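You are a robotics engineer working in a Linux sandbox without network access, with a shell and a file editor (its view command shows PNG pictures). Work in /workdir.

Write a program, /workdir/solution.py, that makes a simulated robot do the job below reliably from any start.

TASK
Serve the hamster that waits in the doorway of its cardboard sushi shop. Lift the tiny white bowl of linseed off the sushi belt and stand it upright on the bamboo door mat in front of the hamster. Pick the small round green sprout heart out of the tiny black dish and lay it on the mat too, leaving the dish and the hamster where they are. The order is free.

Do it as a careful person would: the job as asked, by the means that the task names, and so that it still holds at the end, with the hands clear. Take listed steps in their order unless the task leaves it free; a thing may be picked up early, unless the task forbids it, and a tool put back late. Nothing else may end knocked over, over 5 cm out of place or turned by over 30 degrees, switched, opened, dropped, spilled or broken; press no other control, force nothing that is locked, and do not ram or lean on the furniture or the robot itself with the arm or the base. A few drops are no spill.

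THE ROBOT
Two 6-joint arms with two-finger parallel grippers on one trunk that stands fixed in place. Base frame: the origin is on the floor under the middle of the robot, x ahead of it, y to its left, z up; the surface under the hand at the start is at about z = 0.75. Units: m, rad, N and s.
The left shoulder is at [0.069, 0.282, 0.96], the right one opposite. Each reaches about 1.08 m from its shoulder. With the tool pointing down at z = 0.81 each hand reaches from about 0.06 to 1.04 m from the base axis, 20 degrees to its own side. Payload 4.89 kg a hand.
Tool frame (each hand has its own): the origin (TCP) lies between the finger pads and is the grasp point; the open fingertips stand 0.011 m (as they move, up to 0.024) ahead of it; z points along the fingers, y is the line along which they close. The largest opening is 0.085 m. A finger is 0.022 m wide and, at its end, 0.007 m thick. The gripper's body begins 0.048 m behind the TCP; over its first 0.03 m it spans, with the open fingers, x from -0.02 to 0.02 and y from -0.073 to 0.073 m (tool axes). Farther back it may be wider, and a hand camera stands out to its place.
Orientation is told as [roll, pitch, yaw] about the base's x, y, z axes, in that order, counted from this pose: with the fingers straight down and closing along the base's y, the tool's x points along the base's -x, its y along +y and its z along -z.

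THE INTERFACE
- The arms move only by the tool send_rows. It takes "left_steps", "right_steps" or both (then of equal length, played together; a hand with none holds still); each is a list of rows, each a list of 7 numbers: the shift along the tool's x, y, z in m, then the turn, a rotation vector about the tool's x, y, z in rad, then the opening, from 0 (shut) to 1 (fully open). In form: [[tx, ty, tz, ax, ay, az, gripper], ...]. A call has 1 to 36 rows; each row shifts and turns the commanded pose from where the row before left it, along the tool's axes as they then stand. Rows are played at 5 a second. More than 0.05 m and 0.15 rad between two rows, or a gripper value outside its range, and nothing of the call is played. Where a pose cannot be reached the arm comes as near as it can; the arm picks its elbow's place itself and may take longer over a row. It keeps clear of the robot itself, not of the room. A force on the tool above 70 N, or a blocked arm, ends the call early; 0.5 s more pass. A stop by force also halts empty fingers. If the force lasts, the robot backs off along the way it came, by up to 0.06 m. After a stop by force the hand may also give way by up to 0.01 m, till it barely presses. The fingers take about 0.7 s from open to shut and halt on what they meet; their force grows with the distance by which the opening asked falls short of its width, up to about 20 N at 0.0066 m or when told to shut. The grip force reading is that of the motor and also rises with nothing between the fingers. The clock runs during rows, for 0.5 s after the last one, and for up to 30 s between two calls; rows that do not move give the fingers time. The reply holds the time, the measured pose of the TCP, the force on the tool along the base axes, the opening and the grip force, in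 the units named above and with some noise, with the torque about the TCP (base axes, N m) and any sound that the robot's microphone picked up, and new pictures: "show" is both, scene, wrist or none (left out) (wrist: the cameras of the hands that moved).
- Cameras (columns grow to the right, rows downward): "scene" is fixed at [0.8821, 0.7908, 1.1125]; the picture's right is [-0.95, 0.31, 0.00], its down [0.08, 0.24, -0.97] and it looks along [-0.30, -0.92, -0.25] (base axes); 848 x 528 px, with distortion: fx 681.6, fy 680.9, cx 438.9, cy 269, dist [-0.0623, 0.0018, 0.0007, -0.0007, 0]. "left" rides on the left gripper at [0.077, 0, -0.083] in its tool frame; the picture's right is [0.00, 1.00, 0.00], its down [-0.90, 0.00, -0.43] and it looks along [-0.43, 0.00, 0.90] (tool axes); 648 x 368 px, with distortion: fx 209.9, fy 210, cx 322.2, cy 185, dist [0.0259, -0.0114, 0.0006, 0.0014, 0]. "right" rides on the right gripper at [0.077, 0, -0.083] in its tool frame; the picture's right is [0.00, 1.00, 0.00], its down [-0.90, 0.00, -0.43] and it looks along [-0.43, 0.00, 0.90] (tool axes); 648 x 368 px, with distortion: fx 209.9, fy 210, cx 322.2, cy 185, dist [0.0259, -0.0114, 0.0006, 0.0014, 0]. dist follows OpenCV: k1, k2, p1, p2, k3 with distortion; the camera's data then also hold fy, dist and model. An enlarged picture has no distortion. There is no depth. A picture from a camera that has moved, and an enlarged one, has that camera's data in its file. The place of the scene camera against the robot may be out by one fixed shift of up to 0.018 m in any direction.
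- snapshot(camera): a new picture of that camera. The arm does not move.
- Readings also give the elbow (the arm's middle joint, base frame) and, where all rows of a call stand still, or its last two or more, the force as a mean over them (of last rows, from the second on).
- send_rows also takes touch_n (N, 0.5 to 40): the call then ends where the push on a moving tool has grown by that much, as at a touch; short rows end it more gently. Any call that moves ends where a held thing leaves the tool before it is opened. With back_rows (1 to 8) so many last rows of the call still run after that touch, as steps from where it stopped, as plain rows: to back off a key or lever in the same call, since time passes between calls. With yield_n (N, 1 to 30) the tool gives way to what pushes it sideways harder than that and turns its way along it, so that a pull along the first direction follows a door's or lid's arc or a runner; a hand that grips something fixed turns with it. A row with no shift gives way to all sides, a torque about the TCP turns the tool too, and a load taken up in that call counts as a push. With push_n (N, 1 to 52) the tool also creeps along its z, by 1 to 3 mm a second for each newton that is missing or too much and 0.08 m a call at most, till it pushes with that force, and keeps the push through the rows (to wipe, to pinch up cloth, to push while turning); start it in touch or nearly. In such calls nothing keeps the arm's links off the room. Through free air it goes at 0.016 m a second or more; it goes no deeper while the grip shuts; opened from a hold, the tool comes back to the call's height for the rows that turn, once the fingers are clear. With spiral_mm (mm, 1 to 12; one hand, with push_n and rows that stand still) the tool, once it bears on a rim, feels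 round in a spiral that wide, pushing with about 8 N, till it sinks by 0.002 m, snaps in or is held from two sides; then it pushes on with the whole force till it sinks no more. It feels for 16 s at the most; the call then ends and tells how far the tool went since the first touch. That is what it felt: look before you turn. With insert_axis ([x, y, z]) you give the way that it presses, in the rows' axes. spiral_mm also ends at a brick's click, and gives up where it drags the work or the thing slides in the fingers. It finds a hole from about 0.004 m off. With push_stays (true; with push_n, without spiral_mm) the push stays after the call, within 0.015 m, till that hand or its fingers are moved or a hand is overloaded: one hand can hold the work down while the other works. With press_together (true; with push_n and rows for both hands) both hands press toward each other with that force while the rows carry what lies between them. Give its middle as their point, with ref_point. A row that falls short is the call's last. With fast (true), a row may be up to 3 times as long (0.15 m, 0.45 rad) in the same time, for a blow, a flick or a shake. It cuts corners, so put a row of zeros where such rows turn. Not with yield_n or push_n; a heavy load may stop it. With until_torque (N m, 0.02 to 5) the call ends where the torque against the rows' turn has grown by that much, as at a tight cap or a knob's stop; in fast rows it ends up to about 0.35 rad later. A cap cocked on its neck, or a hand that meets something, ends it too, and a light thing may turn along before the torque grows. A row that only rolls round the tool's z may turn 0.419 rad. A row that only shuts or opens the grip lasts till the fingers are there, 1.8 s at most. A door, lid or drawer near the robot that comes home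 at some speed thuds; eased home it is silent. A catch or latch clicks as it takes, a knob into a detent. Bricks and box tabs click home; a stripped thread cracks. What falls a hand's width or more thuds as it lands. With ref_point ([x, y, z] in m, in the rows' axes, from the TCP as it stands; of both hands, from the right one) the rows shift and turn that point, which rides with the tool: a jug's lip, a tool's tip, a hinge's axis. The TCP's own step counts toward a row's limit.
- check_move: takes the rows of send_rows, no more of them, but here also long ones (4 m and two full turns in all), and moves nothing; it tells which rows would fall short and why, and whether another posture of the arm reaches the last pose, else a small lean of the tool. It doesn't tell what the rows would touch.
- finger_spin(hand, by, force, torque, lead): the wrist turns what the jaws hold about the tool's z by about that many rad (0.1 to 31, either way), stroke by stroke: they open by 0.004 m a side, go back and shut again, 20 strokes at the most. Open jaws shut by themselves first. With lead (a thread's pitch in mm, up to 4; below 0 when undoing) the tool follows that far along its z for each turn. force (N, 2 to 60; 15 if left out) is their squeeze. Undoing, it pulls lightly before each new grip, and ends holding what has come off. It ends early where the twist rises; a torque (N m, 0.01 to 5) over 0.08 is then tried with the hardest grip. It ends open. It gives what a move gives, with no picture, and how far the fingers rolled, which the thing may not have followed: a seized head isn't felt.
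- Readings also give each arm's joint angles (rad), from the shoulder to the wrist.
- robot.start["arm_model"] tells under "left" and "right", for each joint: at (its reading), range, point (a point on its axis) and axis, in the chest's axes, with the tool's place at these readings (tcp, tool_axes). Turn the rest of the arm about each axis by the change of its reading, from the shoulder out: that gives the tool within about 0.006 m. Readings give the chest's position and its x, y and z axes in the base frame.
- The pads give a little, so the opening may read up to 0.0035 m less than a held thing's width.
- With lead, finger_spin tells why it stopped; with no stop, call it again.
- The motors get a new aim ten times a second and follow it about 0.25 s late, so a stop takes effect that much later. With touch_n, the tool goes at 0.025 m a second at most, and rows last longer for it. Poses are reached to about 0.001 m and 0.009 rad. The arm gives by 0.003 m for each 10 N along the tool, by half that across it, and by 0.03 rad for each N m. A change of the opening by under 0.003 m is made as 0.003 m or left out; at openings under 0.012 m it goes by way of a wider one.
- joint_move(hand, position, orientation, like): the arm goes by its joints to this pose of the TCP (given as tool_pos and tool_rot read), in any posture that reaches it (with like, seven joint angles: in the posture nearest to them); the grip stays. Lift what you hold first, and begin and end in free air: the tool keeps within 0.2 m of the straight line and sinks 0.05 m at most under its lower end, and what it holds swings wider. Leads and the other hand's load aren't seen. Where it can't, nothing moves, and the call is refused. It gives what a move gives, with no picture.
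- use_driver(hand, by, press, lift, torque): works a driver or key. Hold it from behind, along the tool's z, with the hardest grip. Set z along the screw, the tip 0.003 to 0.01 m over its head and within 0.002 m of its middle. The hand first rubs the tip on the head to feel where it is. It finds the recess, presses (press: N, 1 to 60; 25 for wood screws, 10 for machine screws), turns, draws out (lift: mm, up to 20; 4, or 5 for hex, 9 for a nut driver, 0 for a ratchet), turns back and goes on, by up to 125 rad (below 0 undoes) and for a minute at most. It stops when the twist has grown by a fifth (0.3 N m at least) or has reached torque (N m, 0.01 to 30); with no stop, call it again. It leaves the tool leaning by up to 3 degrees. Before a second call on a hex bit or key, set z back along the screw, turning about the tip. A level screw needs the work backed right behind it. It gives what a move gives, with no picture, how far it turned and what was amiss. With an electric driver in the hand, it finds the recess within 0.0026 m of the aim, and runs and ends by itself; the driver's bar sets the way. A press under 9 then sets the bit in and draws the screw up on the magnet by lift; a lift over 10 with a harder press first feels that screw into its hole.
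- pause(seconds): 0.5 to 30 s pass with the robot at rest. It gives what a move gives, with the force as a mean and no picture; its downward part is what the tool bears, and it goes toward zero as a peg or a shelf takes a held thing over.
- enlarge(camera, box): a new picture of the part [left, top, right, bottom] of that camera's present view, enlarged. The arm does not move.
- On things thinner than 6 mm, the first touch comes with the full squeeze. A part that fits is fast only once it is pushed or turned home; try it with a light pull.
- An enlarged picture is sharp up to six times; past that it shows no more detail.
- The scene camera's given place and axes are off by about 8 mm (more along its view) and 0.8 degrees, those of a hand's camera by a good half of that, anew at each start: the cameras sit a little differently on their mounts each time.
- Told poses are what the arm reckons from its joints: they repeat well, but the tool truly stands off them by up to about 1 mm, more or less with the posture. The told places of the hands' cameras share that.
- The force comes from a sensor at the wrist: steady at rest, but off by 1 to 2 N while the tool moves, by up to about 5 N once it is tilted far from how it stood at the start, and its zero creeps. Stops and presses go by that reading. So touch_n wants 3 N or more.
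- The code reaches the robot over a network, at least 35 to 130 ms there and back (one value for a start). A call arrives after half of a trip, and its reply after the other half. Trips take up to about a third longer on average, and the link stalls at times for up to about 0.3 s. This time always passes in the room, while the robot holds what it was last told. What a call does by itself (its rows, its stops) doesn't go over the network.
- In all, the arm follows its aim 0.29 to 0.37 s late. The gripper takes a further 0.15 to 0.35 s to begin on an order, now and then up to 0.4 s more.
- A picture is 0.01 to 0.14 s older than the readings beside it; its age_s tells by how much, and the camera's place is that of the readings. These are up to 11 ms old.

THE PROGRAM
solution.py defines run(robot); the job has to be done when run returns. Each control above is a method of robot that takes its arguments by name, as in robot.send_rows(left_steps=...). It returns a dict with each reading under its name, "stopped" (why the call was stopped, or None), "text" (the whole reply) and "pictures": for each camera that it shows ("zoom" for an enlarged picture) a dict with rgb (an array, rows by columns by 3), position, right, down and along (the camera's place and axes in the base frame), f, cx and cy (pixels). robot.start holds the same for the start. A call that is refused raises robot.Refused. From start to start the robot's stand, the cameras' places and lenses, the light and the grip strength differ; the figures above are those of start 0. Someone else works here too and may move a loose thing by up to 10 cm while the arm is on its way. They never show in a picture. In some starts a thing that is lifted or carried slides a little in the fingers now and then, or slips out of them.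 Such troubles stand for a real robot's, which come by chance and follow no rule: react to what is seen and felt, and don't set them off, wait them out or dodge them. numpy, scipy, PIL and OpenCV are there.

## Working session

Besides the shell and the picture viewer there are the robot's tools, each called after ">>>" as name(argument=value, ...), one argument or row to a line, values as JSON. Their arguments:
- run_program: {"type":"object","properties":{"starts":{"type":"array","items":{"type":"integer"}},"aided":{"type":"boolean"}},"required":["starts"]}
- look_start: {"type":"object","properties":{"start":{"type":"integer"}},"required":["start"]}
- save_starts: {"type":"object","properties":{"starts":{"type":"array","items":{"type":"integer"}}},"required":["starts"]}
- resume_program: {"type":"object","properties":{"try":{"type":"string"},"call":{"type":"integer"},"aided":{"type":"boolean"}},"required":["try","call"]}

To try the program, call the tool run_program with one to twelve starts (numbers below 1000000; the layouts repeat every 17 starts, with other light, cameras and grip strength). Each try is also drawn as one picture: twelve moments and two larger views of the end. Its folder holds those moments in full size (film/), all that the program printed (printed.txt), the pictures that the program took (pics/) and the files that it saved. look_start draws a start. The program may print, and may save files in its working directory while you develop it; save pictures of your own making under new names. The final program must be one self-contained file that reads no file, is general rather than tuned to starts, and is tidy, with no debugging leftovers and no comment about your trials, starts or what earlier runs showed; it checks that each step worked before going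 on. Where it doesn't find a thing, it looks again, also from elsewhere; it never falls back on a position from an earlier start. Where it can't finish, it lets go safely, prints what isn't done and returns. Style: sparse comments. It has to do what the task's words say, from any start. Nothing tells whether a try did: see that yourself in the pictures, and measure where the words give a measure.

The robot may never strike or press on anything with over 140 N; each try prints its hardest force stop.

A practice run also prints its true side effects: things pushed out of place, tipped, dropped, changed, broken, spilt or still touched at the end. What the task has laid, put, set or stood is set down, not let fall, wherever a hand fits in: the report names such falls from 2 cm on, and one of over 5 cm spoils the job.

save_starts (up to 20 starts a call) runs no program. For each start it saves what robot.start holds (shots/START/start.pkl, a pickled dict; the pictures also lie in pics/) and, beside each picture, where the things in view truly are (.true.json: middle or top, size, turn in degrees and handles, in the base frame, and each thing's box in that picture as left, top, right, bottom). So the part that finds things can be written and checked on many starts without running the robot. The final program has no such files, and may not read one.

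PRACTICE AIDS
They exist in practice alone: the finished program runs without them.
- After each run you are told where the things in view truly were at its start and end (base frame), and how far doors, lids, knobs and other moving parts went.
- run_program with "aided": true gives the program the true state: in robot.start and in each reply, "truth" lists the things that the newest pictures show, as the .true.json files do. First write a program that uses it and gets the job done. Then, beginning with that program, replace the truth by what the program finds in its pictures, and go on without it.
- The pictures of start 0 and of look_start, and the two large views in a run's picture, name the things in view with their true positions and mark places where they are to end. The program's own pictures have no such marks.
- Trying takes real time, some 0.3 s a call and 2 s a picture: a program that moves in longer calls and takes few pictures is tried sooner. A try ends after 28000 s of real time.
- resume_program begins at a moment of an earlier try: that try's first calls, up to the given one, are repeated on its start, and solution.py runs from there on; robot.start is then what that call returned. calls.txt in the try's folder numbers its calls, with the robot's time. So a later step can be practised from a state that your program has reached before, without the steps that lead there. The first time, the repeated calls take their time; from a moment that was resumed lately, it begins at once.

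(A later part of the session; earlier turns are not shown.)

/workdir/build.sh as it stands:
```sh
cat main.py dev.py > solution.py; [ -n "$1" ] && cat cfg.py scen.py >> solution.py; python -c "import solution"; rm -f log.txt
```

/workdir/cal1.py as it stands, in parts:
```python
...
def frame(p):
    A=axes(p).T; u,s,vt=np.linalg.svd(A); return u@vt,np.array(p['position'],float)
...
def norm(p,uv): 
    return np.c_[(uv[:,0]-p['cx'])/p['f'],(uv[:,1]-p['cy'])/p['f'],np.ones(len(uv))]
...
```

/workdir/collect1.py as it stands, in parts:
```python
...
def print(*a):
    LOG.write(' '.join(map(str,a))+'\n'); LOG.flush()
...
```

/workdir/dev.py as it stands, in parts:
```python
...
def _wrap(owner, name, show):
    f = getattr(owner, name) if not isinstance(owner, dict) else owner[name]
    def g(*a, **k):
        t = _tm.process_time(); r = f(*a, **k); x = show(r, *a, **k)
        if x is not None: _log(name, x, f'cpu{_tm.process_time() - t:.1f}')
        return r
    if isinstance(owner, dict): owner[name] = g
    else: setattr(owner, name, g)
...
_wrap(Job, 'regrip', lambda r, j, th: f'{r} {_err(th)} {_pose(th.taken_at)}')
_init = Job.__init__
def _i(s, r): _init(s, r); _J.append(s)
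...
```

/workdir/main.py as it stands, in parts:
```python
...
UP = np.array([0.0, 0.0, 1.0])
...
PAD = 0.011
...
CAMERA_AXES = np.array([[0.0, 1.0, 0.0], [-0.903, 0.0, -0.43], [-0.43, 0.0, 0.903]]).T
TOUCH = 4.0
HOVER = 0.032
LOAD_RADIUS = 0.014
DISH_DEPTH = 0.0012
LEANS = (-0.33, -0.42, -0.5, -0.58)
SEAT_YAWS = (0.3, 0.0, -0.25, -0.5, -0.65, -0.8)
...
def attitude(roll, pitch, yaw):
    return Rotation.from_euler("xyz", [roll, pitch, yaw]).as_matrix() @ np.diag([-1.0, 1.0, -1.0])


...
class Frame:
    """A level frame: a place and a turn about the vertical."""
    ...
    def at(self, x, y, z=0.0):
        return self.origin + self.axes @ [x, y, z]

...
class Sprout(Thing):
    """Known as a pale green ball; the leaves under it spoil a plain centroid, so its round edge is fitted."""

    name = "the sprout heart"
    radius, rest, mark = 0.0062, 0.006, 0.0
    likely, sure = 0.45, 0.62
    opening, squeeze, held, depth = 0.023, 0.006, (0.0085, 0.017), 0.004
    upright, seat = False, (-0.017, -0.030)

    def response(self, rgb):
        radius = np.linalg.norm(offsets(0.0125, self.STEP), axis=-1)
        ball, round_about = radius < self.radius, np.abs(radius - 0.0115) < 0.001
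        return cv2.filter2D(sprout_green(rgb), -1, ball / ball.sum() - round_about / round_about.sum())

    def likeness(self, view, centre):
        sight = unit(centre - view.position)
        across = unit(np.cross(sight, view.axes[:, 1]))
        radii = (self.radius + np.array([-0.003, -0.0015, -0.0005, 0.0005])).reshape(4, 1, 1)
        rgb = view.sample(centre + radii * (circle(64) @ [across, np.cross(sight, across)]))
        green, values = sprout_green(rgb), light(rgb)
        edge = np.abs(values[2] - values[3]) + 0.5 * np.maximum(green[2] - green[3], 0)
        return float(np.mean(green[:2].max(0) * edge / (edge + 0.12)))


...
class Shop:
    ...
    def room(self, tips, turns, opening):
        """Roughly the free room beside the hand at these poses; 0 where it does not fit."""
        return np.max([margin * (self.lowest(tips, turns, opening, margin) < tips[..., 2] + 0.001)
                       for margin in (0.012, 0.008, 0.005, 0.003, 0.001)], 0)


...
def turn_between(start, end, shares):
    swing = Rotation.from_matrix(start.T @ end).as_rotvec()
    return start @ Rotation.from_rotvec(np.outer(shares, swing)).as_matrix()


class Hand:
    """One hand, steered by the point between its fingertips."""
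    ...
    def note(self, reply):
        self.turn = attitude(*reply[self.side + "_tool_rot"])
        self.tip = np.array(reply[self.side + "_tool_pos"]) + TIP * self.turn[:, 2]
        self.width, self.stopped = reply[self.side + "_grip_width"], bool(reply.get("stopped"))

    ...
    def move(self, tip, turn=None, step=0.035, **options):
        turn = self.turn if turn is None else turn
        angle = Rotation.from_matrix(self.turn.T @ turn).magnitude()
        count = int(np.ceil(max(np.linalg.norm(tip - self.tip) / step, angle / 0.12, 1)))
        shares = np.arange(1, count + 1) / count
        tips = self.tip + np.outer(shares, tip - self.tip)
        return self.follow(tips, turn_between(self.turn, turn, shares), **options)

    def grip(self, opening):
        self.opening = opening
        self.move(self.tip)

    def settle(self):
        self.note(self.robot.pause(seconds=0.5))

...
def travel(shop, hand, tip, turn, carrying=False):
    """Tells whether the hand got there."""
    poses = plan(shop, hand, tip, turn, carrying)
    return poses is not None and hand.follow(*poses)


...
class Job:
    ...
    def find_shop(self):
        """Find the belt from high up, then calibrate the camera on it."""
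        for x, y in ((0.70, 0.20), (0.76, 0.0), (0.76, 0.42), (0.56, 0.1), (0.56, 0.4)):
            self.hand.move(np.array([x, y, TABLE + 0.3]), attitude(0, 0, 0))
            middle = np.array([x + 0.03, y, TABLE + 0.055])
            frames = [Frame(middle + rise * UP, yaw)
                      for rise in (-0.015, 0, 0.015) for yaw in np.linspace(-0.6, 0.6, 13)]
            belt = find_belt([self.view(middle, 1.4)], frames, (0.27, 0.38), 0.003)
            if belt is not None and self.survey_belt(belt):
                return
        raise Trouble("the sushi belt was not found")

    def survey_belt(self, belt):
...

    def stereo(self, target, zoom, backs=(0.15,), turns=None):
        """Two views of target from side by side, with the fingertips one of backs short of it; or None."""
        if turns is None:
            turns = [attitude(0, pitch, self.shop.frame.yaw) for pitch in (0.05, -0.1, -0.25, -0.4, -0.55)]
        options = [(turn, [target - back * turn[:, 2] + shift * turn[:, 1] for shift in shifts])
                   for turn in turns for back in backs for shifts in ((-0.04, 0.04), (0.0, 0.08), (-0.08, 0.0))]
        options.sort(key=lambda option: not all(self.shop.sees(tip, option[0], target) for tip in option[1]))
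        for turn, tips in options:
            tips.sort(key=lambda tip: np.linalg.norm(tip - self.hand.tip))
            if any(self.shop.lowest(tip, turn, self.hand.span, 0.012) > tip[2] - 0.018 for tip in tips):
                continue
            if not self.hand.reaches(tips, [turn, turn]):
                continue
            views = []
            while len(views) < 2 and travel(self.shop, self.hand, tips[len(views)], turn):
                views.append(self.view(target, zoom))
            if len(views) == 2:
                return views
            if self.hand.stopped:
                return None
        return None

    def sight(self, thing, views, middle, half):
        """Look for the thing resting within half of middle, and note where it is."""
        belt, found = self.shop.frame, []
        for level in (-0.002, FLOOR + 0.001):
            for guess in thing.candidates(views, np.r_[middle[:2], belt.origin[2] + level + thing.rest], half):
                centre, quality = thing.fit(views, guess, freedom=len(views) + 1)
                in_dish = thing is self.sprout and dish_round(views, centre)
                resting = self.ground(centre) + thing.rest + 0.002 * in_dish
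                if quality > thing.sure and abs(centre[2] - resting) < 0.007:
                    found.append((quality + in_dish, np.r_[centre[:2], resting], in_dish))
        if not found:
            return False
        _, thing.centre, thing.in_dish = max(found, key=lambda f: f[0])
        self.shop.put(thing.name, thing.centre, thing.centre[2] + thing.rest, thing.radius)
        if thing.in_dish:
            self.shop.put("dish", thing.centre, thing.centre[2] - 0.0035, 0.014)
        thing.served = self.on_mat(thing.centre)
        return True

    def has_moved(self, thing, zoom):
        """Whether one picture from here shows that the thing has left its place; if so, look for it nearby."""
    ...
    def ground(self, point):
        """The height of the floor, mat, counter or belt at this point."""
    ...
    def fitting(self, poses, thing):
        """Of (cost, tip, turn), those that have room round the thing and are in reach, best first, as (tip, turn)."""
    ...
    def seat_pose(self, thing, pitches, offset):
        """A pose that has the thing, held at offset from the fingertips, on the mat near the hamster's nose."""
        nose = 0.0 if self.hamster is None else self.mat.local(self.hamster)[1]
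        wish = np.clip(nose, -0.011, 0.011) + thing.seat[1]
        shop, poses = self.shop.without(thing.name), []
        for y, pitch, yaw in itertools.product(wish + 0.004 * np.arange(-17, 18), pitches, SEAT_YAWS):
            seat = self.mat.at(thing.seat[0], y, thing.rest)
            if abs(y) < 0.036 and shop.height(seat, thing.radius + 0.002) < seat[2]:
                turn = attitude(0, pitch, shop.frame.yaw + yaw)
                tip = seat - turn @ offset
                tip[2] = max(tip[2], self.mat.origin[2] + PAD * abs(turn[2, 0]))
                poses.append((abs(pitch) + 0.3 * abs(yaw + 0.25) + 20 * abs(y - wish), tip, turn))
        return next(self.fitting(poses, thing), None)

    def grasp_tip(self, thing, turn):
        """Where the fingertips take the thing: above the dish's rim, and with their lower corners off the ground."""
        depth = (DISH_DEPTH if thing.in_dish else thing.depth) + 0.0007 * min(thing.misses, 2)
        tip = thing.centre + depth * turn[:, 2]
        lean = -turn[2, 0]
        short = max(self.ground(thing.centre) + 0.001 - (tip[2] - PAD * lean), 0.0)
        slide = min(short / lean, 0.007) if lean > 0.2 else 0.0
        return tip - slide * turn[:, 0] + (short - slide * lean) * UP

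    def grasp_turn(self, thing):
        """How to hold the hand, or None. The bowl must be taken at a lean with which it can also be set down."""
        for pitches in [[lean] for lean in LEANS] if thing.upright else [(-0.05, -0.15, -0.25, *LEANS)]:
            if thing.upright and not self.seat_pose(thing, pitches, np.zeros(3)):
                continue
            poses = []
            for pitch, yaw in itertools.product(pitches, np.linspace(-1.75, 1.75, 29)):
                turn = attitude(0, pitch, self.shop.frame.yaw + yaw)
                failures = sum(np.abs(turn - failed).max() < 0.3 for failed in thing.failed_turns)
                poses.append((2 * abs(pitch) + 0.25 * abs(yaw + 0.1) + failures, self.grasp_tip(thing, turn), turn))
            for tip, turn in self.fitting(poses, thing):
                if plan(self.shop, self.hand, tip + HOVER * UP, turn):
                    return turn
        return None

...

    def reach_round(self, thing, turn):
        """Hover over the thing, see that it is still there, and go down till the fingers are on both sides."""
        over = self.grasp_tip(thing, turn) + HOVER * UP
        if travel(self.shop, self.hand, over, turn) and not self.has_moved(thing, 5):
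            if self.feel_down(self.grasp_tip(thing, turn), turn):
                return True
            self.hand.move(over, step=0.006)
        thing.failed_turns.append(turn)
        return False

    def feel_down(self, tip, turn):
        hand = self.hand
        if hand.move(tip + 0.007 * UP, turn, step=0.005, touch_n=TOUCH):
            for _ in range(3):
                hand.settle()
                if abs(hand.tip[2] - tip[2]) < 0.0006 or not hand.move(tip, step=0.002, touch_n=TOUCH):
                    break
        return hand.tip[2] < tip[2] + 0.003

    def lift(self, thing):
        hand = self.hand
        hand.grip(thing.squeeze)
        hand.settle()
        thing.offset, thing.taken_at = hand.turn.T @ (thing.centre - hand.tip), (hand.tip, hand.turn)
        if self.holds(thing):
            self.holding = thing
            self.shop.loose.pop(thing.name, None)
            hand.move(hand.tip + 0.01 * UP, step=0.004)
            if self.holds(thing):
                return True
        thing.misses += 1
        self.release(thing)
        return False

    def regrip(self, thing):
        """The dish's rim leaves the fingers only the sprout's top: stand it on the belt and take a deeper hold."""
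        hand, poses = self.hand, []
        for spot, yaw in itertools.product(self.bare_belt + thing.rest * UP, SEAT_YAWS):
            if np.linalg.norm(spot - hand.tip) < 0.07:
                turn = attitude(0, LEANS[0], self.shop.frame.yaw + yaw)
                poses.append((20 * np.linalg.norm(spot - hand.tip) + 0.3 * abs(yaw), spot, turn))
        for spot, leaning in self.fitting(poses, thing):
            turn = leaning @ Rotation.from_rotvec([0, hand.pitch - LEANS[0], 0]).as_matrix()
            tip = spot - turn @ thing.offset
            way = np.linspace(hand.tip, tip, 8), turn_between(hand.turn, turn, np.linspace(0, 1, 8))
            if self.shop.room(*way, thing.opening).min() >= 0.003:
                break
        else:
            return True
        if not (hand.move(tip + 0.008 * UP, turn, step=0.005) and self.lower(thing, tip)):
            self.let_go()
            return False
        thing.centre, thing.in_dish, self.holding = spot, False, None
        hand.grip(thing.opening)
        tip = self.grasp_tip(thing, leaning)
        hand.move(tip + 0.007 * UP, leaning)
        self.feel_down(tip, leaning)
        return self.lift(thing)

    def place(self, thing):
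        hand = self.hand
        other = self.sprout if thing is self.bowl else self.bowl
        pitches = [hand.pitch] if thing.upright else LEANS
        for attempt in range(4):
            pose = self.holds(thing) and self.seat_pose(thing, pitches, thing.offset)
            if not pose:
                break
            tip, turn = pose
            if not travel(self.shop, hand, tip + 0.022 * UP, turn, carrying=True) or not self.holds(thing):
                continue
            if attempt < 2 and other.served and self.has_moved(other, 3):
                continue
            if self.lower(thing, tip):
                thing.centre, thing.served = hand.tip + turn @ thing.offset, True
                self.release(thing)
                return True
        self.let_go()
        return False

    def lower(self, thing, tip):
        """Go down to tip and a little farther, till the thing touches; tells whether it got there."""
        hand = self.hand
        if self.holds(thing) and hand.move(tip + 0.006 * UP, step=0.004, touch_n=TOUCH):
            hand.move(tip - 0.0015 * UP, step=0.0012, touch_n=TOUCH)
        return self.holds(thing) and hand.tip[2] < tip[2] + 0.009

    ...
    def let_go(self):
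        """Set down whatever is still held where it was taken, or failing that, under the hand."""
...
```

```bash
cd /workdir; for r in 026_start7 026_start45; do echo $r; sed -n '/sight the sprout/,$p' runs/$r/log.txt | grep -v "short\|best_match\| fit \|sight" | sed 's/array//g; s/ cpu.*//; s/stopped in row//' | cut -c1-135 | head -32; done
```

```text
026_start7
 104.1 grasp_turn (([807.6,  59.9, 807.5]), [0.0, -0.05, -0.13])
 111.2 grasp_turn (([807.9,  60. , 807.5]), [0.0, -0.05, -0.13])
 116.4    rows 6 touch [806.7  60.5 838.5] F [-0.7, 0.3, 0.2] w 0.0228 0.1  
 119.0    rows 4 touch [806.7  60.6 832.5] F [-0.5, 1.0, 0.2] w 0.0228 0.2  
 121.1    rows 1 touch [806.7  60.5 831.3] F [-0.4, 0.6, 0.5] w 0.0228 0.1  
 126.9    rows 3  [806.5  60.4 841.6] F [0.5, 0.2, -0.3] w 0.0113 13.0  
 129.4    rows 7  [776.6  72.3 841.8] F [0.6, 0.9, -0.5] w 0.0113 12.9  
 130.3    rows 1 touch [776.3  73.6 840.8] F [-0.1, 0.6, -0.1] w 0.0113 12.5  
 132.6    rows 7 touch [776.   72.5 834.9] F [-0.5, 0.7, 0.8] w 0.0113 12.7  7 (left hand): the force on the tool changed by as much as
 136.2    rows 1 touch [777.2  71.6 840.1] F [-1.0, -0.2, -0.9] w 0.0232 0.0  
 138.9    rows 4 touch [776.5  71.9 833.4] F [-0.3, 0.7, -0.7] w 0.0232 0.0  
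 144.4    rows 3  [776.4  72.  843.4] F [-0.6, 0.8, -0.9] w 0.0115 12.0  
 144.4 regrip True [777.   72.  811.7] err [  0.    0.  -10.3] (([782.1,  66.3, 810.3]), [0.0, -0.33, -0.8])
 144.4 pick the sprout heart True offset [ 6.8  0.3 -3.7]
 144.4 seat_pose (([923.4,  11. , 762.3]), [-0.0, -0.33, -0.65])
 151.5    rows 29  [917.2  15.6 807.2] F [-0.4, 0.5, -0.6] w 0.0113 13.0  
 151.5 travel True (([923.4,  11. , 784.3]), [-0.0, -0.33, -0.65])
 154.3    rows 4 touch [917.4  15.7 791. ] F [0.3, 0.4, -0.4] w 0.0113 12.9  
 156.2    rows 6 touch [917.2  15.7 785.3] F [-0.6, 0.5, 1.0] w 0.0113 12.4  
 159.5 place the sprout heart True [917.5  15.8 763.4] err [-0.5 -0.2 -0.6]
 168.0 find_hamster [967.3  46.7 785.7]
 168.0 END [(True, 1), (True, 1)] {'mini bowl': (([924.,  60., 765.]), 0), 'sprout heart': (([918.,  16., 764.]), 0), 'black mini dish'
026_start45
 103.2 grasp_turn (([856.6,  58.4, 809.8]), [0.0, -0.05, -0.13])
 110.4 grasp_turn (([857. ,  58.5, 809.8]), [0.0, -0.05, -0.13])
 115.3    rows 5 touch [856.9  58.1 841.8] F [0.1, 0.0, 0.4] w 0.0232 0.1  
 118.0    rows 4 touch [856.2  58.4 834.1] F [0.6, -0.3, 0.8] w 0.0232 0.1  
 125.3 pick the sprout heart False offset [0.6 0.2 1. ]
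 131.5 grasp_turn (([858.3,  58.1, 809.1]), [0.0, -0.05, -0.13])
 138.4 grasp_turn (([857.5,  59.7, 809.1]), [0.0, -0.05, -0.13])
 143.9    rows 5 touch [856.9  59.5 840.8] F [0.1, 0.2, 0.3] w 0.0235 0.0  
 146.7    rows 4 touch [856.7  59.5 833.8] F [0.3, 0.5, 0.6] w 0.0235 0.0  
 151.6    rows 3  [856.8  59.6 843.5] F [0.0, 0.2, -0.5] w 0.0104 14.5  
 153.9    rows 7  [826.7  73.  844.5] F [0.3, 0.0, 0.2] w 0.0104 14.6  
 154.8    rows 1 touch [826.7  73.1 843.4] F [0.4, -0.3, 0.4] w 0.0104 14.4  
 157.0    rows 7 touch [827.5  72.6 837.2] F [-0.9, 0.4, 3.3] w 0.0104 14.6  
 160.7    rows 1 touch [827.6  71.5 842.3] F [0.6, 0.1, -0.1] w 0.0229 0.0  
 163.3    rows 4 touch [829.   71.8 835.9] F [-0.3, 0.0, -0.1] w 0.0229 0.0  
 168.2    rows 3  [828.6  71.8 845.9] F [0.3, 0.5, 0.1] w 0.0113 14.3  
 168.2 regrip True [828.  72. 814.] err [-1.  0. -8.] (([834.5,  65.9, 812.8]), [-0.0, -0.33, -0.8])
 168.2 pick the sprout heart True offset [ 8.  -0.4 -4. ]
 168.2 seat_pose (([972.3,   5. , 764.8]), [-0.0, -0.33, -0.65])
 172.3    rows 29  [937.   23.3 848.7] F [0.0, 0.1, -0.3] w 0.0052 0.1  16 (left hand): the held thing left the tool; the commanded pos
 172.3 travel False (([972.3,   5. , 786.8]), [-0.0, -0.33, -0.65])
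 175.4 place the sprout heart False [936.   23.5 764. ] err [-78.   56.5   2. ]
 183.7 find_hamster [1013.   44.  788.]
 369.9 END [(True, 1), (False, 8)] {'mini bowl': (([969.,  56., 765.]), 0), 'sprout heart': (([1014.,  -33.,  762.]), 71), 'black mini 
```

```bash
cd /workdir
grep -n enlarge runs/026_start45/calls.txt | sed -n 8p; grep calibrate runs/026_start45/log.txt | cut -c1-120; cat > probe_test.py <<'E'

def run(robot):
    h = Hand(robot, 'left'); h.opening = 0.012
    belt = Frame([.801, .202, .806])
    for x, y, step, n in ((.052, -.04, .0012, 4), (.052, -.04, .0007, 4), (.018, -.134, .0012, 4), (.018, -.134, .0007, 3), (0, -.137, .001, 5)):
        p = belt.at(x, y); R = attitude(0, 0, -0.5 if y < -.1 else 0)
        h.move(p + .11 * UP, R) if abs(h.tip[1] - p[1]) > .02 or h.tip[2] > .85 else None
        h.move(p + .006 * UP, R, step=.015); h.settle()
        h.move(p - .005 * UP, step=step, touch_n=n); z0 = h.tip[2]
        r = robot.pause(seconds=.5); h.note(r); z1 = h.tip[2]; f1 = r['left_wrist_force'][2]
        h.move(h.tip - .001 * UP); r = robot.pause(seconds=.5); h.note(r); z2 = h.tip[2]; f2 = r['left_wrist_force'][2]
        h.move(h.tip - .001 * UP); r = robot.pause(seconds=.5); h.note(r)
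        print(f'{x} {y} {step} {n}: {z0*1e3:.1f} {z1*1e3:.1f} {f1} | {z2*1e3:.1f} {f2} | {h.tip[2]*1e3:.1f}', r['left_wrist_force'][2])
        h.move(p + (.11 if y > -.1 and step < .001 else .01) * UP)
E
cat main.py probe_test.py > solution.py
```

```text
33:33 31.4 s enlarge
  31.3 calibrate 7 (array([-4.5,  5.2,  1.8, -2.7,  2.7, -5. ]), np.float64(808.0)) cpu1.0
```

>>> resume_program(
  try="026_start45",
  call=33,
)

```text
start 45: the program ran to its end; ended at 93 s after 47 calls; force stops 0; side effects: none; picture: runs/027_start45/film.png
truly, at the start (base frame, m): mini bowl middle [0.789, 0.338, 0.813], turned -90.0 degrees; bamboo door mat top [0.97, 0.034, 0.758], turned -90.0 degrees; sprout heart middle [0.858, 0.059, 0.809], turned -90.0 degrees; direction lever middle [0.654, -0.19, 0.814], turned to -24.0 degrees (shut -24.0, open 24.0); speed dial middle [0.662, -0.137, 0.802], turned to 0.0 degrees (shut -120.0, open 120.0); belt switch middle [0.662, -0.082, 0.798], turned to -11.0 degrees (shut -11.0, open 11.0); lantern switch middle [0.662, -0.23, 0.798], turned to -11.0 degrees (shut -11.0, open 11.0); lap reset button middle [0.714, -0.216, 0.814], slid to -0.0 (shut 0.0, open 0.002); carrot cube middle [0.634, 0.447, 0.765], turned -93.0 degrees; carrot cube middle [0.662, 0.44, 0.765], turned -109.0 degrees; mini sushi roll middle [0.633, 0.482, 0.765], turned -69.0 degrees; mini sushi roll middle [0.662, 0.469, 0.765], turned -114.0 degrees; broccoli floret middle [0.687, 0.445, 0.766], turned -98.0 degrees; dried chicken shred middle [0.747, 0.266, 0.809], turned -42.0 degrees; chequered mini plate middle [0.747, 0.266, 0.808], turned -70.0 degrees; egg mini sushi middle [0.633, 0.514, 0.765], turned -105.0 degrees
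truly, at the end (base frame, m): mini bowl middle [0.789, 0.338, 0.813], turned -90.0 degrees; bamboo door mat top [0.97, 0.034, 0.758], turned -90.0 degrees; sprout heart middle [0.858, 0.059, 0.809], turned -90.0 degrees; red mini plate middle [0.846, 0.105, 0.808], turned -84.0 degrees; black mini dish middle [0.858, 0.06, 0.804], turned -90.0 degrees; mini gourd ornament middle [0.795, 0.14, 0.819], turned -90.0 degrees; red mini plate middle [0.747, 0.121, 0.808], turned -82.0 degrees; mini pagoda ornament middle [0.794, 0.169, 0.82], turned -95.0 degrees; mini bonsai ornament middle [0.798, 0.197, 0.818], turned -96.0 degrees; white mini plate middle [0.748, 0.185, 0.808], turned -90.0 degrees; cardboard mini stool middle [0.912, 0.148, 0.773], turned -65.0 degrees; cress sprig middle [0.856, 0.213, 0.807], turned -25.0 degrees; mini cask ornament middle [0.795, 0.226, 0.815], turned -102.0 degrees; cardboard mini crate middle [0.704, 0.18, 0.763], turned -54.0 degrees; mini teapot ornament middle [0.794, 0.256, 0.818], turned -112.0 degrees; white mini saucer middle [0.706, 0.225, 0.757], turned -90.0 degrees
truly, parts that move: direction lever turns from -24 (shut) to 24 (open) degrees: -24 at the start, -24 to -24 on the way, -24 at the end; speed dial turns from -120 (shut) to 120 (open) degrees: 0 at the start, 0 to 0 on the way, 0 at the end; belt switch turns from -11 (shut) to 11 (open) degrees: -11 at the start, -11 to -11 on the way, -11 at the end; lantern switch turns from -11 (shut) to 11 (open) degrees: -11 at the start, -11 to -11 on the way, -11 at the end; lap reset button slides from 0 (shut) to 2 (open) mm: -0 at the start, -0 to -0 on the way, -0 at the end; bamboo blind turns from 0 (shut) to 185 (open) degrees: -0 at the start, -0 to -0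 on the way, -0 at the end
0.052 -0.04 0.0012 4: 806.3 806.4 1.0 | 806.3 3.3 | 806.3 4.9
0.052 -0.04 0.0007 4: 805.8 805.8 0.9 | 805.8 3.6 | 805.8 4.9
0.018 -0.134 0.0012 4: 806.0 806.0 1.0 | 806.0 3.2 | 806.0 5.1
0.018 -0.134 0.0007 3: 806.2 806.2 0.8 | 806.1 3.3 | 806.1 5.1
0 -0.137 0.001 5: 806.1 806.1 0.9 | 806.1 3.0 | 806.1 4.9
```

```bash
cd /workdir && python - <<'E'
s=open('main.py').read()
def rep(a,b):
    global s
    assert s.count(a)==1,a
    s=s.replace(a,b)
rep("(0.0085, 0.017), 0.004","(0.0085, 0.017), 0.0045")
rep("0.0007 * min(thing.misses, 2)","0.0004 * min(thing.misses, 2)")
rep("self.mat.origin[2] + PAD * abs(turn[2, 0]))","self.mat.origin[2] + PAD * abs(turn[2, 0]) + OVERRUN)")
rep("hand.move(tip - 0.0015 * UP, step=0.0012, touch_n=TOUCH)","hand.move(tip - OVERRUN * UP, step=0.0012, touch_n=TOUCH)")
rep("HOVER = 0.032\n","HOVER = 0.032\nOVERRUN = 0.0015\n")
rep("            if belt is not None and self.survey_belt(belt):\n","            if belt is not None and self.survey_belt(belt) and self.feel_belt():\n")
rep('''    def stereo(self, target''','''    def feel_belt(self):
        """Touch a bare part of the belt: the fingers tell its height better than the camera does."""
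        hand, belt = self.hand, self.shop.frame
        hand.opening = 0.012
        level = attitude(0, 0, belt.yaw)
        poses = [(np.linalg.norm(spot - hand.tip), spot, level) for spot in self.bare_belt]
        spot, _ = next(self.fitting(poses, self.sprout), (None, None))
        if spot is None or not travel(self.shop, hand, spot + 0.02 * UP, level):
            return False
        hand.move(spot + 0.007 * UP, step=0.005, touch_n=TOUCH)
        felt = False
        for _ in range(4):
            before = hand.tip[2]
            hand.move(spot - 0.008 * UP, step=0.0012, touch_n=TOUCH)
            felt = hand.stopped and before - hand.tip[2] < 0.0005
            if felt:
                break
        error = belt.origin[2] - hand.tip[2]
        hand.move(spot + HOVER * UP, step=0.01)
        if not felt or abs(error) > 0.006:
            return False
        belt.origin[2] -= error
        self.bare_belt[:, 2] -= error
        self.mount[3:] += error * CAMERA_AXES[2]
        return True

    def stereo(self, target''')
a=s.index("    def reach_round(self, thing, turn):"); b=s.index("    def lift(self, thing):")
s=s[:a]+'''    def reach_round(self, thing, turn):
        """Hover over the thing, see that it is still there, and go down till the fingers are on both sides."""
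        hand = self.hand
        over = self.grasp_tip(thing, turn) + HOVER * UP
        if travel(self.shop, hand, over, turn) and not self.has_moved(thing, 5):
            tip = self.grasp_tip(thing, turn)
            if hand.move(tip + 0.007 * UP, turn, step=0.005, touch_n=TOUCH) and self.feel_down(tip):
                return True
            hand.move(over, step=0.006)
        thing.failed_turns.append(turn)
        return False

    def feel_down(self, tip):
        hand = self.hand
        for _ in range(3):
            hand.settle()
            if abs(hand.tip[2] - tip[2]) < 0.0006 or not hand.move(tip, step=0.002, touch_n=TOUCH):
                break
        return hand.tip[2] < tip[2] + 0.003

'''+s[b:]
a=s.index("    def regrip(self, thing):"); b=s.index("    def place(self, thing):")
s=s[:a]+'''    def regrip(self, thing):
        """The dish's rim leaves the fingers only the sprout's top: stand it on the belt and take a deeper hold."""
        hand, poses = self.hand, []
        for spot, yaw in itertools.product(self.bare_belt + thing.rest * UP, SEAT_YAWS):
            distance = np.linalg.norm(spot - hand.tip)
            if distance < 0.07:
                turn = attitude(0, hand.pitch, self.shop.frame.yaw + yaw)
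                poses.append((20 * distance + 0.3 * abs(yaw), spot - turn @ thing.offset, turn))
        for tip, turn in self.fitting(poses, thing):
            way = np.linspace(hand.tip, tip, 8), turn_between(hand.turn, turn, np.linspace(0, 1, 8))
            if self.shop.room(*way, thing.opening).min() >= 0.003:
                break
        else:
            return True
        if not (hand.move(tip + 0.008 * UP, turn, step=0.005) and self.lower(thing, tip)):
            self.let_go()
            return False
        thing.centre, thing.in_dish, self.holding = tip + turn @ thing.offset, False, None
        hand.grip(thing.opening)
        self.feel_down(self.grasp_tip(thing, turn))
        return self.lift(thing)

'''+s[b:]
open('main.py','w').write(s)
d=open('dev.py').read()
d=d.replace("_init = Job.__init__","_wrap(Job, 'feel_belt', lambda r, j: f'{r} {j.shop.frame.origin * 1e3}')\n_init = Job.__init__")
open('dev.py','w').write(d)
E
sh build.sh
```

```text
(no output)
```

>>> run_program(
  starts=[45],
  aided=true,
)

```text
start 45: the program ran to its end; ended at 179 s after 215 calls; force stops 0; side effects: none; picture: runs/028_start45/film.png
truly, at the start (base frame, m): mini bowl middle [0.789, 0.338, 0.813], turned -90.0 degrees; bamboo door mat top [0.97, 0.034, 0.758], turned -90.0 degrees; sprout heart middle [0.858, 0.059, 0.809], turned -90.0 degrees; direction lever middle [0.654, -0.19, 0.814], turned to -24.0 degrees (shut -24.0, open 24.0); speed dial middle [0.662, -0.137, 0.802], turned to 0.0 degrees (shut -120.0, open 120.0); belt switch middle [0.662, -0.082, 0.798], turned to -11.0 degrees (shut -11.0, open 11.0); lantern switch middle [0.662, -0.23, 0.798], turned to -11.0 degrees (shut -11.0, open 11.0); lap reset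 button middle [0.714, -0.216, 0.814], slid to -0.0 (shut 0.0, open 0.002); carrot cube middle [0.634, 0.447, 0.765], turned -93.0 degrees; carrot cube middle [0.662, 0.44, 0.765], turned -109.0 degrees; mini sushi roll middle [0.633, 0.482, 0.765], turned -69.0 degrees; mini sushi roll middle [0.662, 0.469, 0.765], turned -114.0 degrees; broccoli floret middle [0.687, 0.445, 0.766], turned -98.0 degrees; dried chicken shred middle [0.747, 0.266, 0.809], turned -42.0 degrees; chequered mini plate middle [0.747, 0.266, 0.808], turned -70.0 degrees; egg mini sushi middle [0.633, 0.514, 0.765], turned -105.0 degrees
truly, at the end (base frame, m): mini bowl middle [0.97, 0.057, 0.765], turned -87.0 degrees; bamboo door mat top [0.97, 0.034, 0.758], turned -90.0 degrees; sprout heart middle [0.968, 0.009, 0.764], turned -128.0 degrees; red mini plate middle [0.846, 0.105, 0.808], turned -84.0 degrees; black mini dish middle [0.858, 0.06, 0.804], turned -90.0 degrees; mini gourd ornament middle [0.795, 0.14, 0.819], turned -90.0 degrees; mini pagoda ornament middle [0.794, 0.169, 0.82], turned -95.0 degrees; cress sprig middle [0.856, 0.213, 0.807], turned -25.0 degrees; cardboard mini stool middle [0.912, 0.148, 0.773], turned -65.0 degrees; mini bonsai ornament middle [0.798, 0.197, 0.818], turned -96.0 degrees; bamboo blind middle [1.012, 0.039, 0.845], turned to -0.0 degrees (shut 0.0, open 185.0); red mini plate middle [0.747, 0.121, 0.808], turned -82.0 degrees; mini cask ornament middle [0.795, 0.226, 0.815], turned -102.0 degrees; white mini plate middle [0.748, 0.185, 0.808], turned -90.0 degrees; mini teapot ornament middle [0.794, 0.256, 0.818], turned -112.0 degrees; bamboo door mat middle [0.985, 0.034, 0.757], turned -90.0 degrees
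truly, parts that move: direction lever turns from -24 (shut) to 24 (open) degrees: -24 at the start, -24 to -24 on the way, -24 at the end; speed dial turns from -120 (shut) to 120 (open) degrees: 0 at the start, 0 to 0 on the way, 0 at the end; belt switch turns from -11 (shut) to 11 (open) degrees: -11 at the start, -11 to -11 on the way, -11 at the end; lantern switch turns from -11 (shut) to 11 (open) degrees: -11 at the start, -11 to -11 on the way, -11 at the end; lap reset button slides from 0 (shut) to 2 (open) mm: -0 at the start, -0 to -0 on the way, -0 at the end; bamboo blind turns from 0 (shut) to 185 (open) degrees: -0 at the start, -0 to -0 on the way, -0 at the end
Done: the bowl of linseed is on the mat.
Done: the sprout heart is on the mat.
```

```bash
cd /workdir
grep -v "short\|best_match\|seat_pose\|find_ham\|travel False" runs/028_start45/log.txt | sed 's/array//g; s/ cpu.*//; s/stopped in row//; s/the bowl of linseed/B/; s/the sprout heart/S/; s/served.*//' | grep -v " fit .* 3 q" | cut -c1-112
```

```text
  31.6 calibrate 7 (([-5.4,  5.5, -0.3, -2.5,  2.2, -5.1]), np.float64(807.2))
  37.8    rows 3 touch [852.2 139.5 838.9] F [0.2, -0.3, 0.8] w 0.0125 0.1  
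  40.6    rows 13 touch [852.1 139.7 830.7] F [0.1, 0.1, 1.3] w 0.0125 0.1  11 (left hand): the force on the too
  42.0    rows 6 touch [852.  139.7 830.7] F [0.0, -0.2, 1.3] w 0.0125 0.1  4 (left hand): the force on the tool
  43.5 feel_belt True [800.  201.  806.2]
  58.0 sight B True [787.9 336.9 813.2] err [-1.1 -1.1  0.2] 
  58.0 grasp_turn (([788.2, 336.9, 812.3]), [-0.0, -0.33, -0.12])
  65.6 sight B True [787.5 337.7 813.2] err [-1.5 -0.3  0.2] 
  65.6 grasp_turn (([787.8, 337.7, 812.3]), [-0.0, -0.33, -0.12])
  68.9 fit    mini bowl 2 q0.77 [788.7 337.5 813.2] err [-0.3 -0.5  0.2]
  70.9    rows 6 touch [780.2 338.4 842.4] F [0.0, -0.2, -0.1] w 0.0383 0.0  
  73.6    rows 4 touch [779.9 338.6 834.6] F [0.4, 0.0, 0.3] w 0.0383 0.1  
  75.7    rows 1 touch [780.4 338.5 835.5] F [-0.1, 0.0, 0.0] w 0.0383 0.0  
  81.2    rows 3  [780.4 338.6 845.6] F [-0.1, 0.1, -0.8] w 0.0252 16.0  
  81.2 pick B True offset [-0.1  0.  -0.7]
  89.7    rows 36  [953.  175.3 818. ] F [0.0, 0.7, -0.3] w 0.0244 14.7  
  97.3    rows 34  [962.   59.9 811.2] F [0.0, 0.1, 0.2] w 0.0244 14.4  
  97.3 travel True (([970.1,  57.9, 786.5]), [0.0, -0.32, -0.25])
  99.0    rows 5 touch [962.   59.9 793.4] F [0.3, 0.3, 0.2] w 0.0244 14.6  
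 101.2    rows 7 touch [962.5  60.  787.6] F [-0.4, -0.1, 2.4] w 0.0244 14.6  
 104.7 place B True [970.1  58.2 765.1] err [0.1 1.2 0.1]
 112.6 sight B True [968.5  56.7 765.2] err [-1.5 -0.3  0.2] 
 119.0 sight S True [856.4  58.5 809.2] err [-1.6 -0.5  0.2] 
 119.0 grasp_turn (([856.5,  58.5, 808. ]), [0.0, -0.05, -0.13])
 126.2 sight S True [856.5  58.9 809.2] err [-1.5 -0.1  0.2] 
 126.2 grasp_turn (([856.6,  58.9, 808. ]), [0.0, -0.05, -0.13])
 129.3 fit    sprout heart 2 q0.80 [858.   58.5 809.2] err [ 0.  -0.5  0.2]
 131.4    rows 6 touch [855.2  58.9 839.2] F [0.4, -0.1, 0.9] w 0.0235 0.0  
 134.0    rows 4 touch [856.2  58.7 832.5] F [0.1, 0.1, 0.6] w 0.0235 0.0  
 139.1    rows 3  [856.2  58.5 842.8] F [-0.1, 0.0, -0.2] w 0.0113 14.0  
 141.4    rows 7  [827.7  72.3 843.3] F [0.2, -0.2, 0.1] w 0.0113 13.9  
 142.4    rows 1 touch [826.8  72.7 841.2] F [0.0, 0.0, 0.4] w 0.0113 14.4  
 144.5    rows 7 touch [827.3  71.4 836.1] F [0.2, -0.2, 1.3] w 0.0113 14.3  7 (left hand): the force on the too
 148.1    rows 2 touch [827.2  72.4 832. ] F [0.3, 0.1, 0.8] w 0.0232 0.1  
 153.1    rows 3  [826.8  72.6 841.6] F [0.0, -0.1, 0.2] w 0.0113 14.0  
 153.1 regrip True [828.   72.  812.2] err [ 0.  -1.  -9.8] (([828.4,  72.1, 807.5]), [0.0, -0.04, -0.24])
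 153.1 pick S True offset [ 0.1 -0.2 -4.7]
 159.8    rows 27  [960.9  14.1 809.1] F [0.1, 0.7, 0.3] w 0.0113 15.0  
 159.8 travel True (([967.3,   8.9, 785.3]), [-0.0, -0.33, -0.8])
 160.8 fit    mini bowl 2 q0.75 [970.1  56.5 765.2] err [ 0.1 -0.5  0.2]
 162.7    rows 5 touch [961.8  14.8 792.1] F [0.7, -0.1, 0.2] w 0.0113 14.4  
 164.7    rows 6 touch [962.2  15.1 785.7] F [0.3, 0.2, 0.3] w 0.0113 13.5  
 166.0    TRUTH sprout heart [968.   9. 764.] moved [ 1. -1. -3.] tilt 0
 167.8 place S True [966.6  10.4 766.9] err [-1.4  1.4  2.9]
 178.7 sight B True [969.   56.5 765.2] err [-1.  -0.5  0.2] 
 178.7 sight S True [968.1   7.9 764.2] err [ 0.1 -1.1  0.2] 
 178.7 END [(True, 1), (True, 1)] {'mini bowl': (([970.,  57., 765.]), 0), 'sprout heart': (([968.,   9., 764.])
```

```bash
cd /workdir && python - <<'E'
s=open('main.py').read()
a=s.index("    def grasp_tip(self, thing, turn):"); b=s.index("    def grasp_turn(self, thing):")
s=s[:a]+'''    def grasp_tip(self, thing, turn):
        """Where the fingertips take the thing: above the dish's rim, or with their lower corners off the ground.

        It is held toward those corners, so that it meets the mat before the leaning fingers do.
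        """
        depth = DISH_DEPTH + 0.0004 * min(thing.misses, 2) if thing.in_dish else thing.depth
        tip = thing.centre + depth * turn[:, 2]
        if thing.in_dish:
            return tip
        lean = -turn[2, 0]
        short = max(self.ground(thing.centre) + 0.001 - (tip[2] - PAD * lean), 0.0)
        slide = min(short / lean, 0.005) if lean > 0.2 else 0.004
        return tip - slide * turn[:, 0] + max(short - slide * lean, 0.0) * UP

'''+s[b:]
open('main.py','w').write(s)
E
python - <<'E'
import re
s=open('/workdir/main.py').read()
old='''        depth = DISH_DEPTH + 0.0004 * min(thing.misses, 2) if thing.in_dish else thing.depth
        tip = thing.centre + depth * turn[:, 2]
        if thing.in_dish:
            return tip
        lean = -turn[2, 0]
'''
new='''        if thing.in_dish:
            return thing.centre + (DISH_DEPTH + 0.0004 * min(thing.misses, 2)) * turn[:, 2]
        tip, lean = thing.centre + thing.depth * turn[:, 2], -turn[2, 0]
'''
assert old in s
open('/workdir/main.py','w').write(s.replace(old,new))
E
sh build.sh; cp main.py main_v4.py
```

```text
(no output)
```

>>> run_program(
  starts=[40,4,37],
  aided=true,
)

```text
start 40: the program ran to its end; ended at 175 s after 186 calls; force stops 0; side effects: none; picture: runs/029_start40/film.png
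truly, at the start (base frame, m): mini bowl middle [0.739, 0.288, 0.813], turned -90.0 degrees; bamboo door mat top [0.92, -0.016, 0.758], turned -90.0 degrees; sprout heart middle [0.808, 0.009, 0.809], turned -90.0 degrees; belt switch middle [0.612, -0.132, 0.798], turned to -11.0 degrees (shut -11.0, open 11.0); speed dial middle [0.612, -0.187, 0.802], turned to 0.0 degrees (shut -120.0, open 120.0); direction lever middle [0.604, -0.24, 0.814], turned to -24.0 degrees (shut -24.0, open 24.0); lap reset button middle [0.664, -0.266, 0.814], slid to -0.0 (shut 0.0, open 0.002); lantern switch middle [0.612, -0.28, 0.798], turned to -11.0 degrees (shut -11.0, open 11.0); dried chicken shred middle [0.697, 0.216, 0.809], turned -42.0 degrees; chequered mini plate middle [0.697, 0.216, 0.808], turned -70.0 degrees; dusting brush middle [0.78, -0.198, 0.831], turned -91.0 degrees; red mini plate middle [0.697, 0.071, 0.808], turned -82.0 degrees; carrot cube middle [0.584, 0.397, 0.765], turned -93.0 degrees; carrot cube middle [0.612, 0.39, 0.765], turned -109.0 degrees; broccoli floret middle [0.637, 0.395, 0.766], turned -98.0 degrees; cardboard mini stool middle [0.636, 0.204, 0.77], turned -88.0 degrees
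truly, at the end (base frame, m): mini bowl middle [0.919, 0.006, 0.765], turned -88.0 degrees; bamboo door mat top [0.92, -0.016, 0.758], turned -90.0 degrees; sprout heart middle [0.921, -0.042, 0.764], turned -121.0 degrees; bamboo blind middle [0.962, -0.011, 0.845], turned to -0.0 degrees (shut 0.0, open 185.0); black mini dish middle [0.809, 0.01, 0.804], turned -90.0 degrees; red mini plate middle [0.796, 0.055, 0.808], turned -84.0 degrees; cardboard mini stool middle [0.862, 0.098, 0.773], turned -65.0 degrees; hamster figure middle [0.984, -0.001, 0.779], turned -90.0 degrees; bamboo door mat middle [0.935, -0.016, 0.757], turned -90.0 degrees; mini gourd ornament middle [0.745, 0.09, 0.819], turned -90.0 degrees; mini pagoda ornament middle [0.744, 0.119, 0.82], turned -95.0 degrees; mini bonsai ornament middle [0.748, 0.147, 0.818], turned -96.0 degrees; red mini plate middle [0.697, 0.071, 0.808], turned -82.0 degrees; mini cask ornament middle [0.745, 0.176, 0.815], turned -102.0 degrees; sand bath tin middle [1.068, 0.055, 0.773], turned -90.0 degrees; white mini plate middle [0.698, 0.135, 0.808], turned -90.0 degrees
truly, parts that move: belt switch turns from -11 (shut) to 11 (open) degrees: -11 at the start, -11 to -11 on the way, -11 at the end; speed dial turns from -120 (shut) to 120 (open) degrees: 0 at the start, 0 to 0 on the way, 0 at the end; direction lever turns from -24 (shut) to 24 (open) degrees: -24 at the start, -24 to -24 on the way, -24 at the end; lap reset button slides from 0 (shut) to 2 (open) mm: -0 at the start, -0 to -0 on the way, -0 at the end; lantern switch turns from -11 (shut) to 11 (open) degrees: -11 at the start, -11 to -11 on the way, -11 at the end; bamboo blind turns from 0 (shut) to 185 (open) degrees: -0 at the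 start, -0 to -0 on the way, -0 at the end
Done: the bowl of linseed is on the mat.
Done: the sprout heart is on the mat.

start 4: the program ran to its end; ended at 165 s after 182 calls; force stops 0; side effects: none; picture: runs/029_start4/film.png
truly, at the start (base frame, m): mini bowl middle [0.739, 0.338, 0.813], turned -90.0 degrees; bamboo door mat top [0.92, 0.034, 0.758], turned -90.0 degrees; sprout heart middle [0.808, 0.059, 0.809], turned -90.0 degrees; belt switch middle [0.612, -0.082, 0.798], turned to -11.0 degrees (shut -11.0, open 11.0); speed dial middle [0.612, -0.137, 0.802], turned to 0.0 degrees (shut -120.0, open 120.0); direction lever middle [0.604, -0.19, 0.814], turned to -24.0 degrees (shut -24.0, open 24.0); dusting brush middle [0.78, -0.148, 0.831], turned -91.0 degrees; lap reset button middle [0.664, -0.216, 0.814], slid to -0.0 (shut 0.0, open 0.002); lantern switch middle [0.612, -0.23, 0.798], turned to -11.0 degrees (shut -11.0, open 11.0); brush pot middle [0.78, -0.13, 0.793], turned -90.0 degrees; red mini plate middle [0.697, 0.121, 0.808], turned -82.0 degrees; black mini dish middle [0.808, 0.06, 0.804], turned -90.0 degrees; carrot cube middle [0.584, 0.447, 0.765], turned -93.0 degrees; mini sushi roll middle [0.612, 0.469, 0.765], turned -114.0 degrees; carrot cube middle [0.612, 0.44, 0.765], turned -109.0 degrees; mini sushi roll middle [0.583, 0.482, 0.765], turned -69.0 degrees
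truly, at the end (base frame, m): mini bowl middle [0.923, 0.058, 0.765], turned -98.0 degrees; bamboo door mat top [0.92, 0.034, 0.758], turned -90.0 degrees; sprout heart middle [0.921, 0.009, 0.764], turned -119.0 degrees; bamboo blind middle [0.962, 0.039, 0.845], turned to -0.0 degrees (shut 0.0, open 185.0); black mini dish middle [0.808, 0.06, 0.804], turned -90.0 degrees; red mini plate middle [0.796, 0.105, 0.808], turned -84.0 degrees; cardboard mini stool middle [0.862, 0.148, 0.773], turned -65.0 degrees; hamster figure middle [0.984, 0.049, 0.779], turned -90.0 degrees; bamboo door mat middle [0.936, 0.034, 0.757], turned -90.0 degrees; mini gourd ornament middle [0.745, 0.14, 0.819], turned -90.0 degrees; mini pagoda ornament middle [0.744, 0.169, 0.82], turned -95.0 degrees; mini bonsai ornament middle [0.748, 0.197, 0.818], turned -96.0 degrees; red mini plate middle [0.697, 0.121, 0.808], turned -82.0 degrees; mini cask ornament middle [0.745, 0.226, 0.815], turned -102.0 degrees; sand bath tin middle [1.068, 0.105, 0.773], turned -90.0 degrees; white mini plate middle [0.698, 0.185, 0.808], turned -90.0 degrees
truly, parts that move: belt switch turns from -11 (shut) to 11 (open) degrees: -11 at the start, -11 to -11 on the way, -11 at the end; speed dial turns from -120 (shut) to 120 (open) degrees: 0 at the start, 0 to 0 on the way, 0 at the end; direction lever turns from -24 (shut) to 24 (open) degrees: -24 at the start, -24 to -24 on the way, -24 at the end; lap reset button slides from 0 (shut) to 2 (open) mm: -0 at the start, -0 to -0 on the way, -0 at the end; lantern switch turns from -11 (shut) to 11 (open) degrees: -11 at the start, -11 to -11 on the way, -11 at the end; bamboo blind turns from 0 (shut) to 185 (open) degrees: -0 at the start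, -0 to -0 on the way, -0 at the end
Done: the bowl of linseed is on the mat.
Done: the sprout heart is on the mat.

start 37: the program ran to its end; ended at 168 s after 186 calls; force stops 0; side effects: none; picture: runs/029_start37/film.png
truly, at the start (base frame, m): mini bowl middle [0.739, 0.288, 0.813], turned -90.0 degrees; bamboo door mat top [0.92, -0.016, 0.758], turned -90.0 degrees; sprout heart middle [0.808, 0.009, 0.809], turned -90.0 degrees; lap reset button middle [0.664, -0.266, 0.814], slid to -0.0 (shut 0.0, open 0.002); dusting brush middle [0.78, -0.198, 0.831], turned -91.0 degrees; direction lever middle [0.604, -0.24, 0.814], turned to -24.0 degrees (shut -24.0, open 24.0); speed dial middle [0.612, -0.187, 0.802], turned to 0.0 degrees (shut -120.0, open 120.0); lantern switch middle [0.612, -0.28, 0.798], turned to -11.0 degrees (shut -11.0, open 11.0); brush pot middle [0.78, -0.18, 0.793], turned -90.0 degrees; belt switch middle [0.612, -0.132, 0.798], turned to -11.0 degrees (shut -11.0, open 11.0); lid middle [0.73, -0.51, 0.96], turned -90.0 degrees; belt switch box plug middle [0.847, -0.405, 0.835], turned -90.0 degrees; belt switch box cord middle [0.77, -0.342, 0.76]; water dish middle [0.6, -0.37, 0.765], turned -90.0 degrees; chew stick middle [0.865, -0.18, 0.755], turned -96.0 degrees; broccoli floret middle [0.637, 0.395, 0.766], turned -98.0 degrees
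truly, at the end (base frame, m): mini bowl middle [0.92, 0.01, 0.765], turned -87.0 degrees; bamboo door mat top [0.92, -0.016, 0.758], turned -90.0 degrees; sprout heart middle [0.92, -0.037, 0.764], turned -129.0 degrees; bamboo blind middle [0.962, -0.011, 0.845], turned to -0.0 degrees (shut 0.0, open 185.0); black mini dish middle [0.808, 0.01, 0.804], turned -90.0 degrees; red mini plate middle [0.796, 0.055, 0.808], turned -84.0 degrees; cardboard mini stool middle [0.862, 0.098, 0.773], turned -65.0 degrees; hamster figure middle [0.984, -0.001, 0.779], turned -90.0 degrees; bamboo door mat middle [0.936, -0.016, 0.757], turned -90.0 degrees; mini gourd ornament middle [0.745, 0.09, 0.819], turned -90.0 degrees; cress sprig middle [0.806, 0.163, 0.807], turned -25.0 degrees; mini pagoda ornament middle [0.744, 0.119, 0.82], turned -95.0 degrees; mini bonsai ornament middle [0.748, 0.147, 0.818], turned -96.0 degrees; red mini plate middle [0.697, 0.071, 0.808], turned -82.0 degrees; mini cask ornament middle [0.745, 0.176, 0.815], turned -102.0 degrees; sand bath tin middle [1.068, 0.055, 0.773], turned -90.0 degrees
truly, parts that move: lap reset button slides from 0 (shut) to 2 (open) mm: -0 at the start, -0 to -0 on the way, -0 at the end; direction lever turns from -24 (shut) to 24 (open) degrees: -24 at the start, -24 to -24 on the way, -24 at the end; speed dial turns from -120 (shut) to 120 (open) degrees: 0 at the start, 0 to 0 on the way, 0 at the end; lantern switch turns from -11 (shut) to 11 (open) degrees: -11 at the start, -11 to -11 on the way, -11 at the end; belt switch turns from -11 (shut) to 11 (open) degrees: -11 at the start, -11 to -11 on the way, -11 at the end; bamboo blind turns from 0 (shut) to 185 (open) degrees: -0 at the start,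 -0 to -0 on the way, -0 at the end
Done: the bowl of linseed is on the mat.
Done: the sprout heart is on the mat.
```

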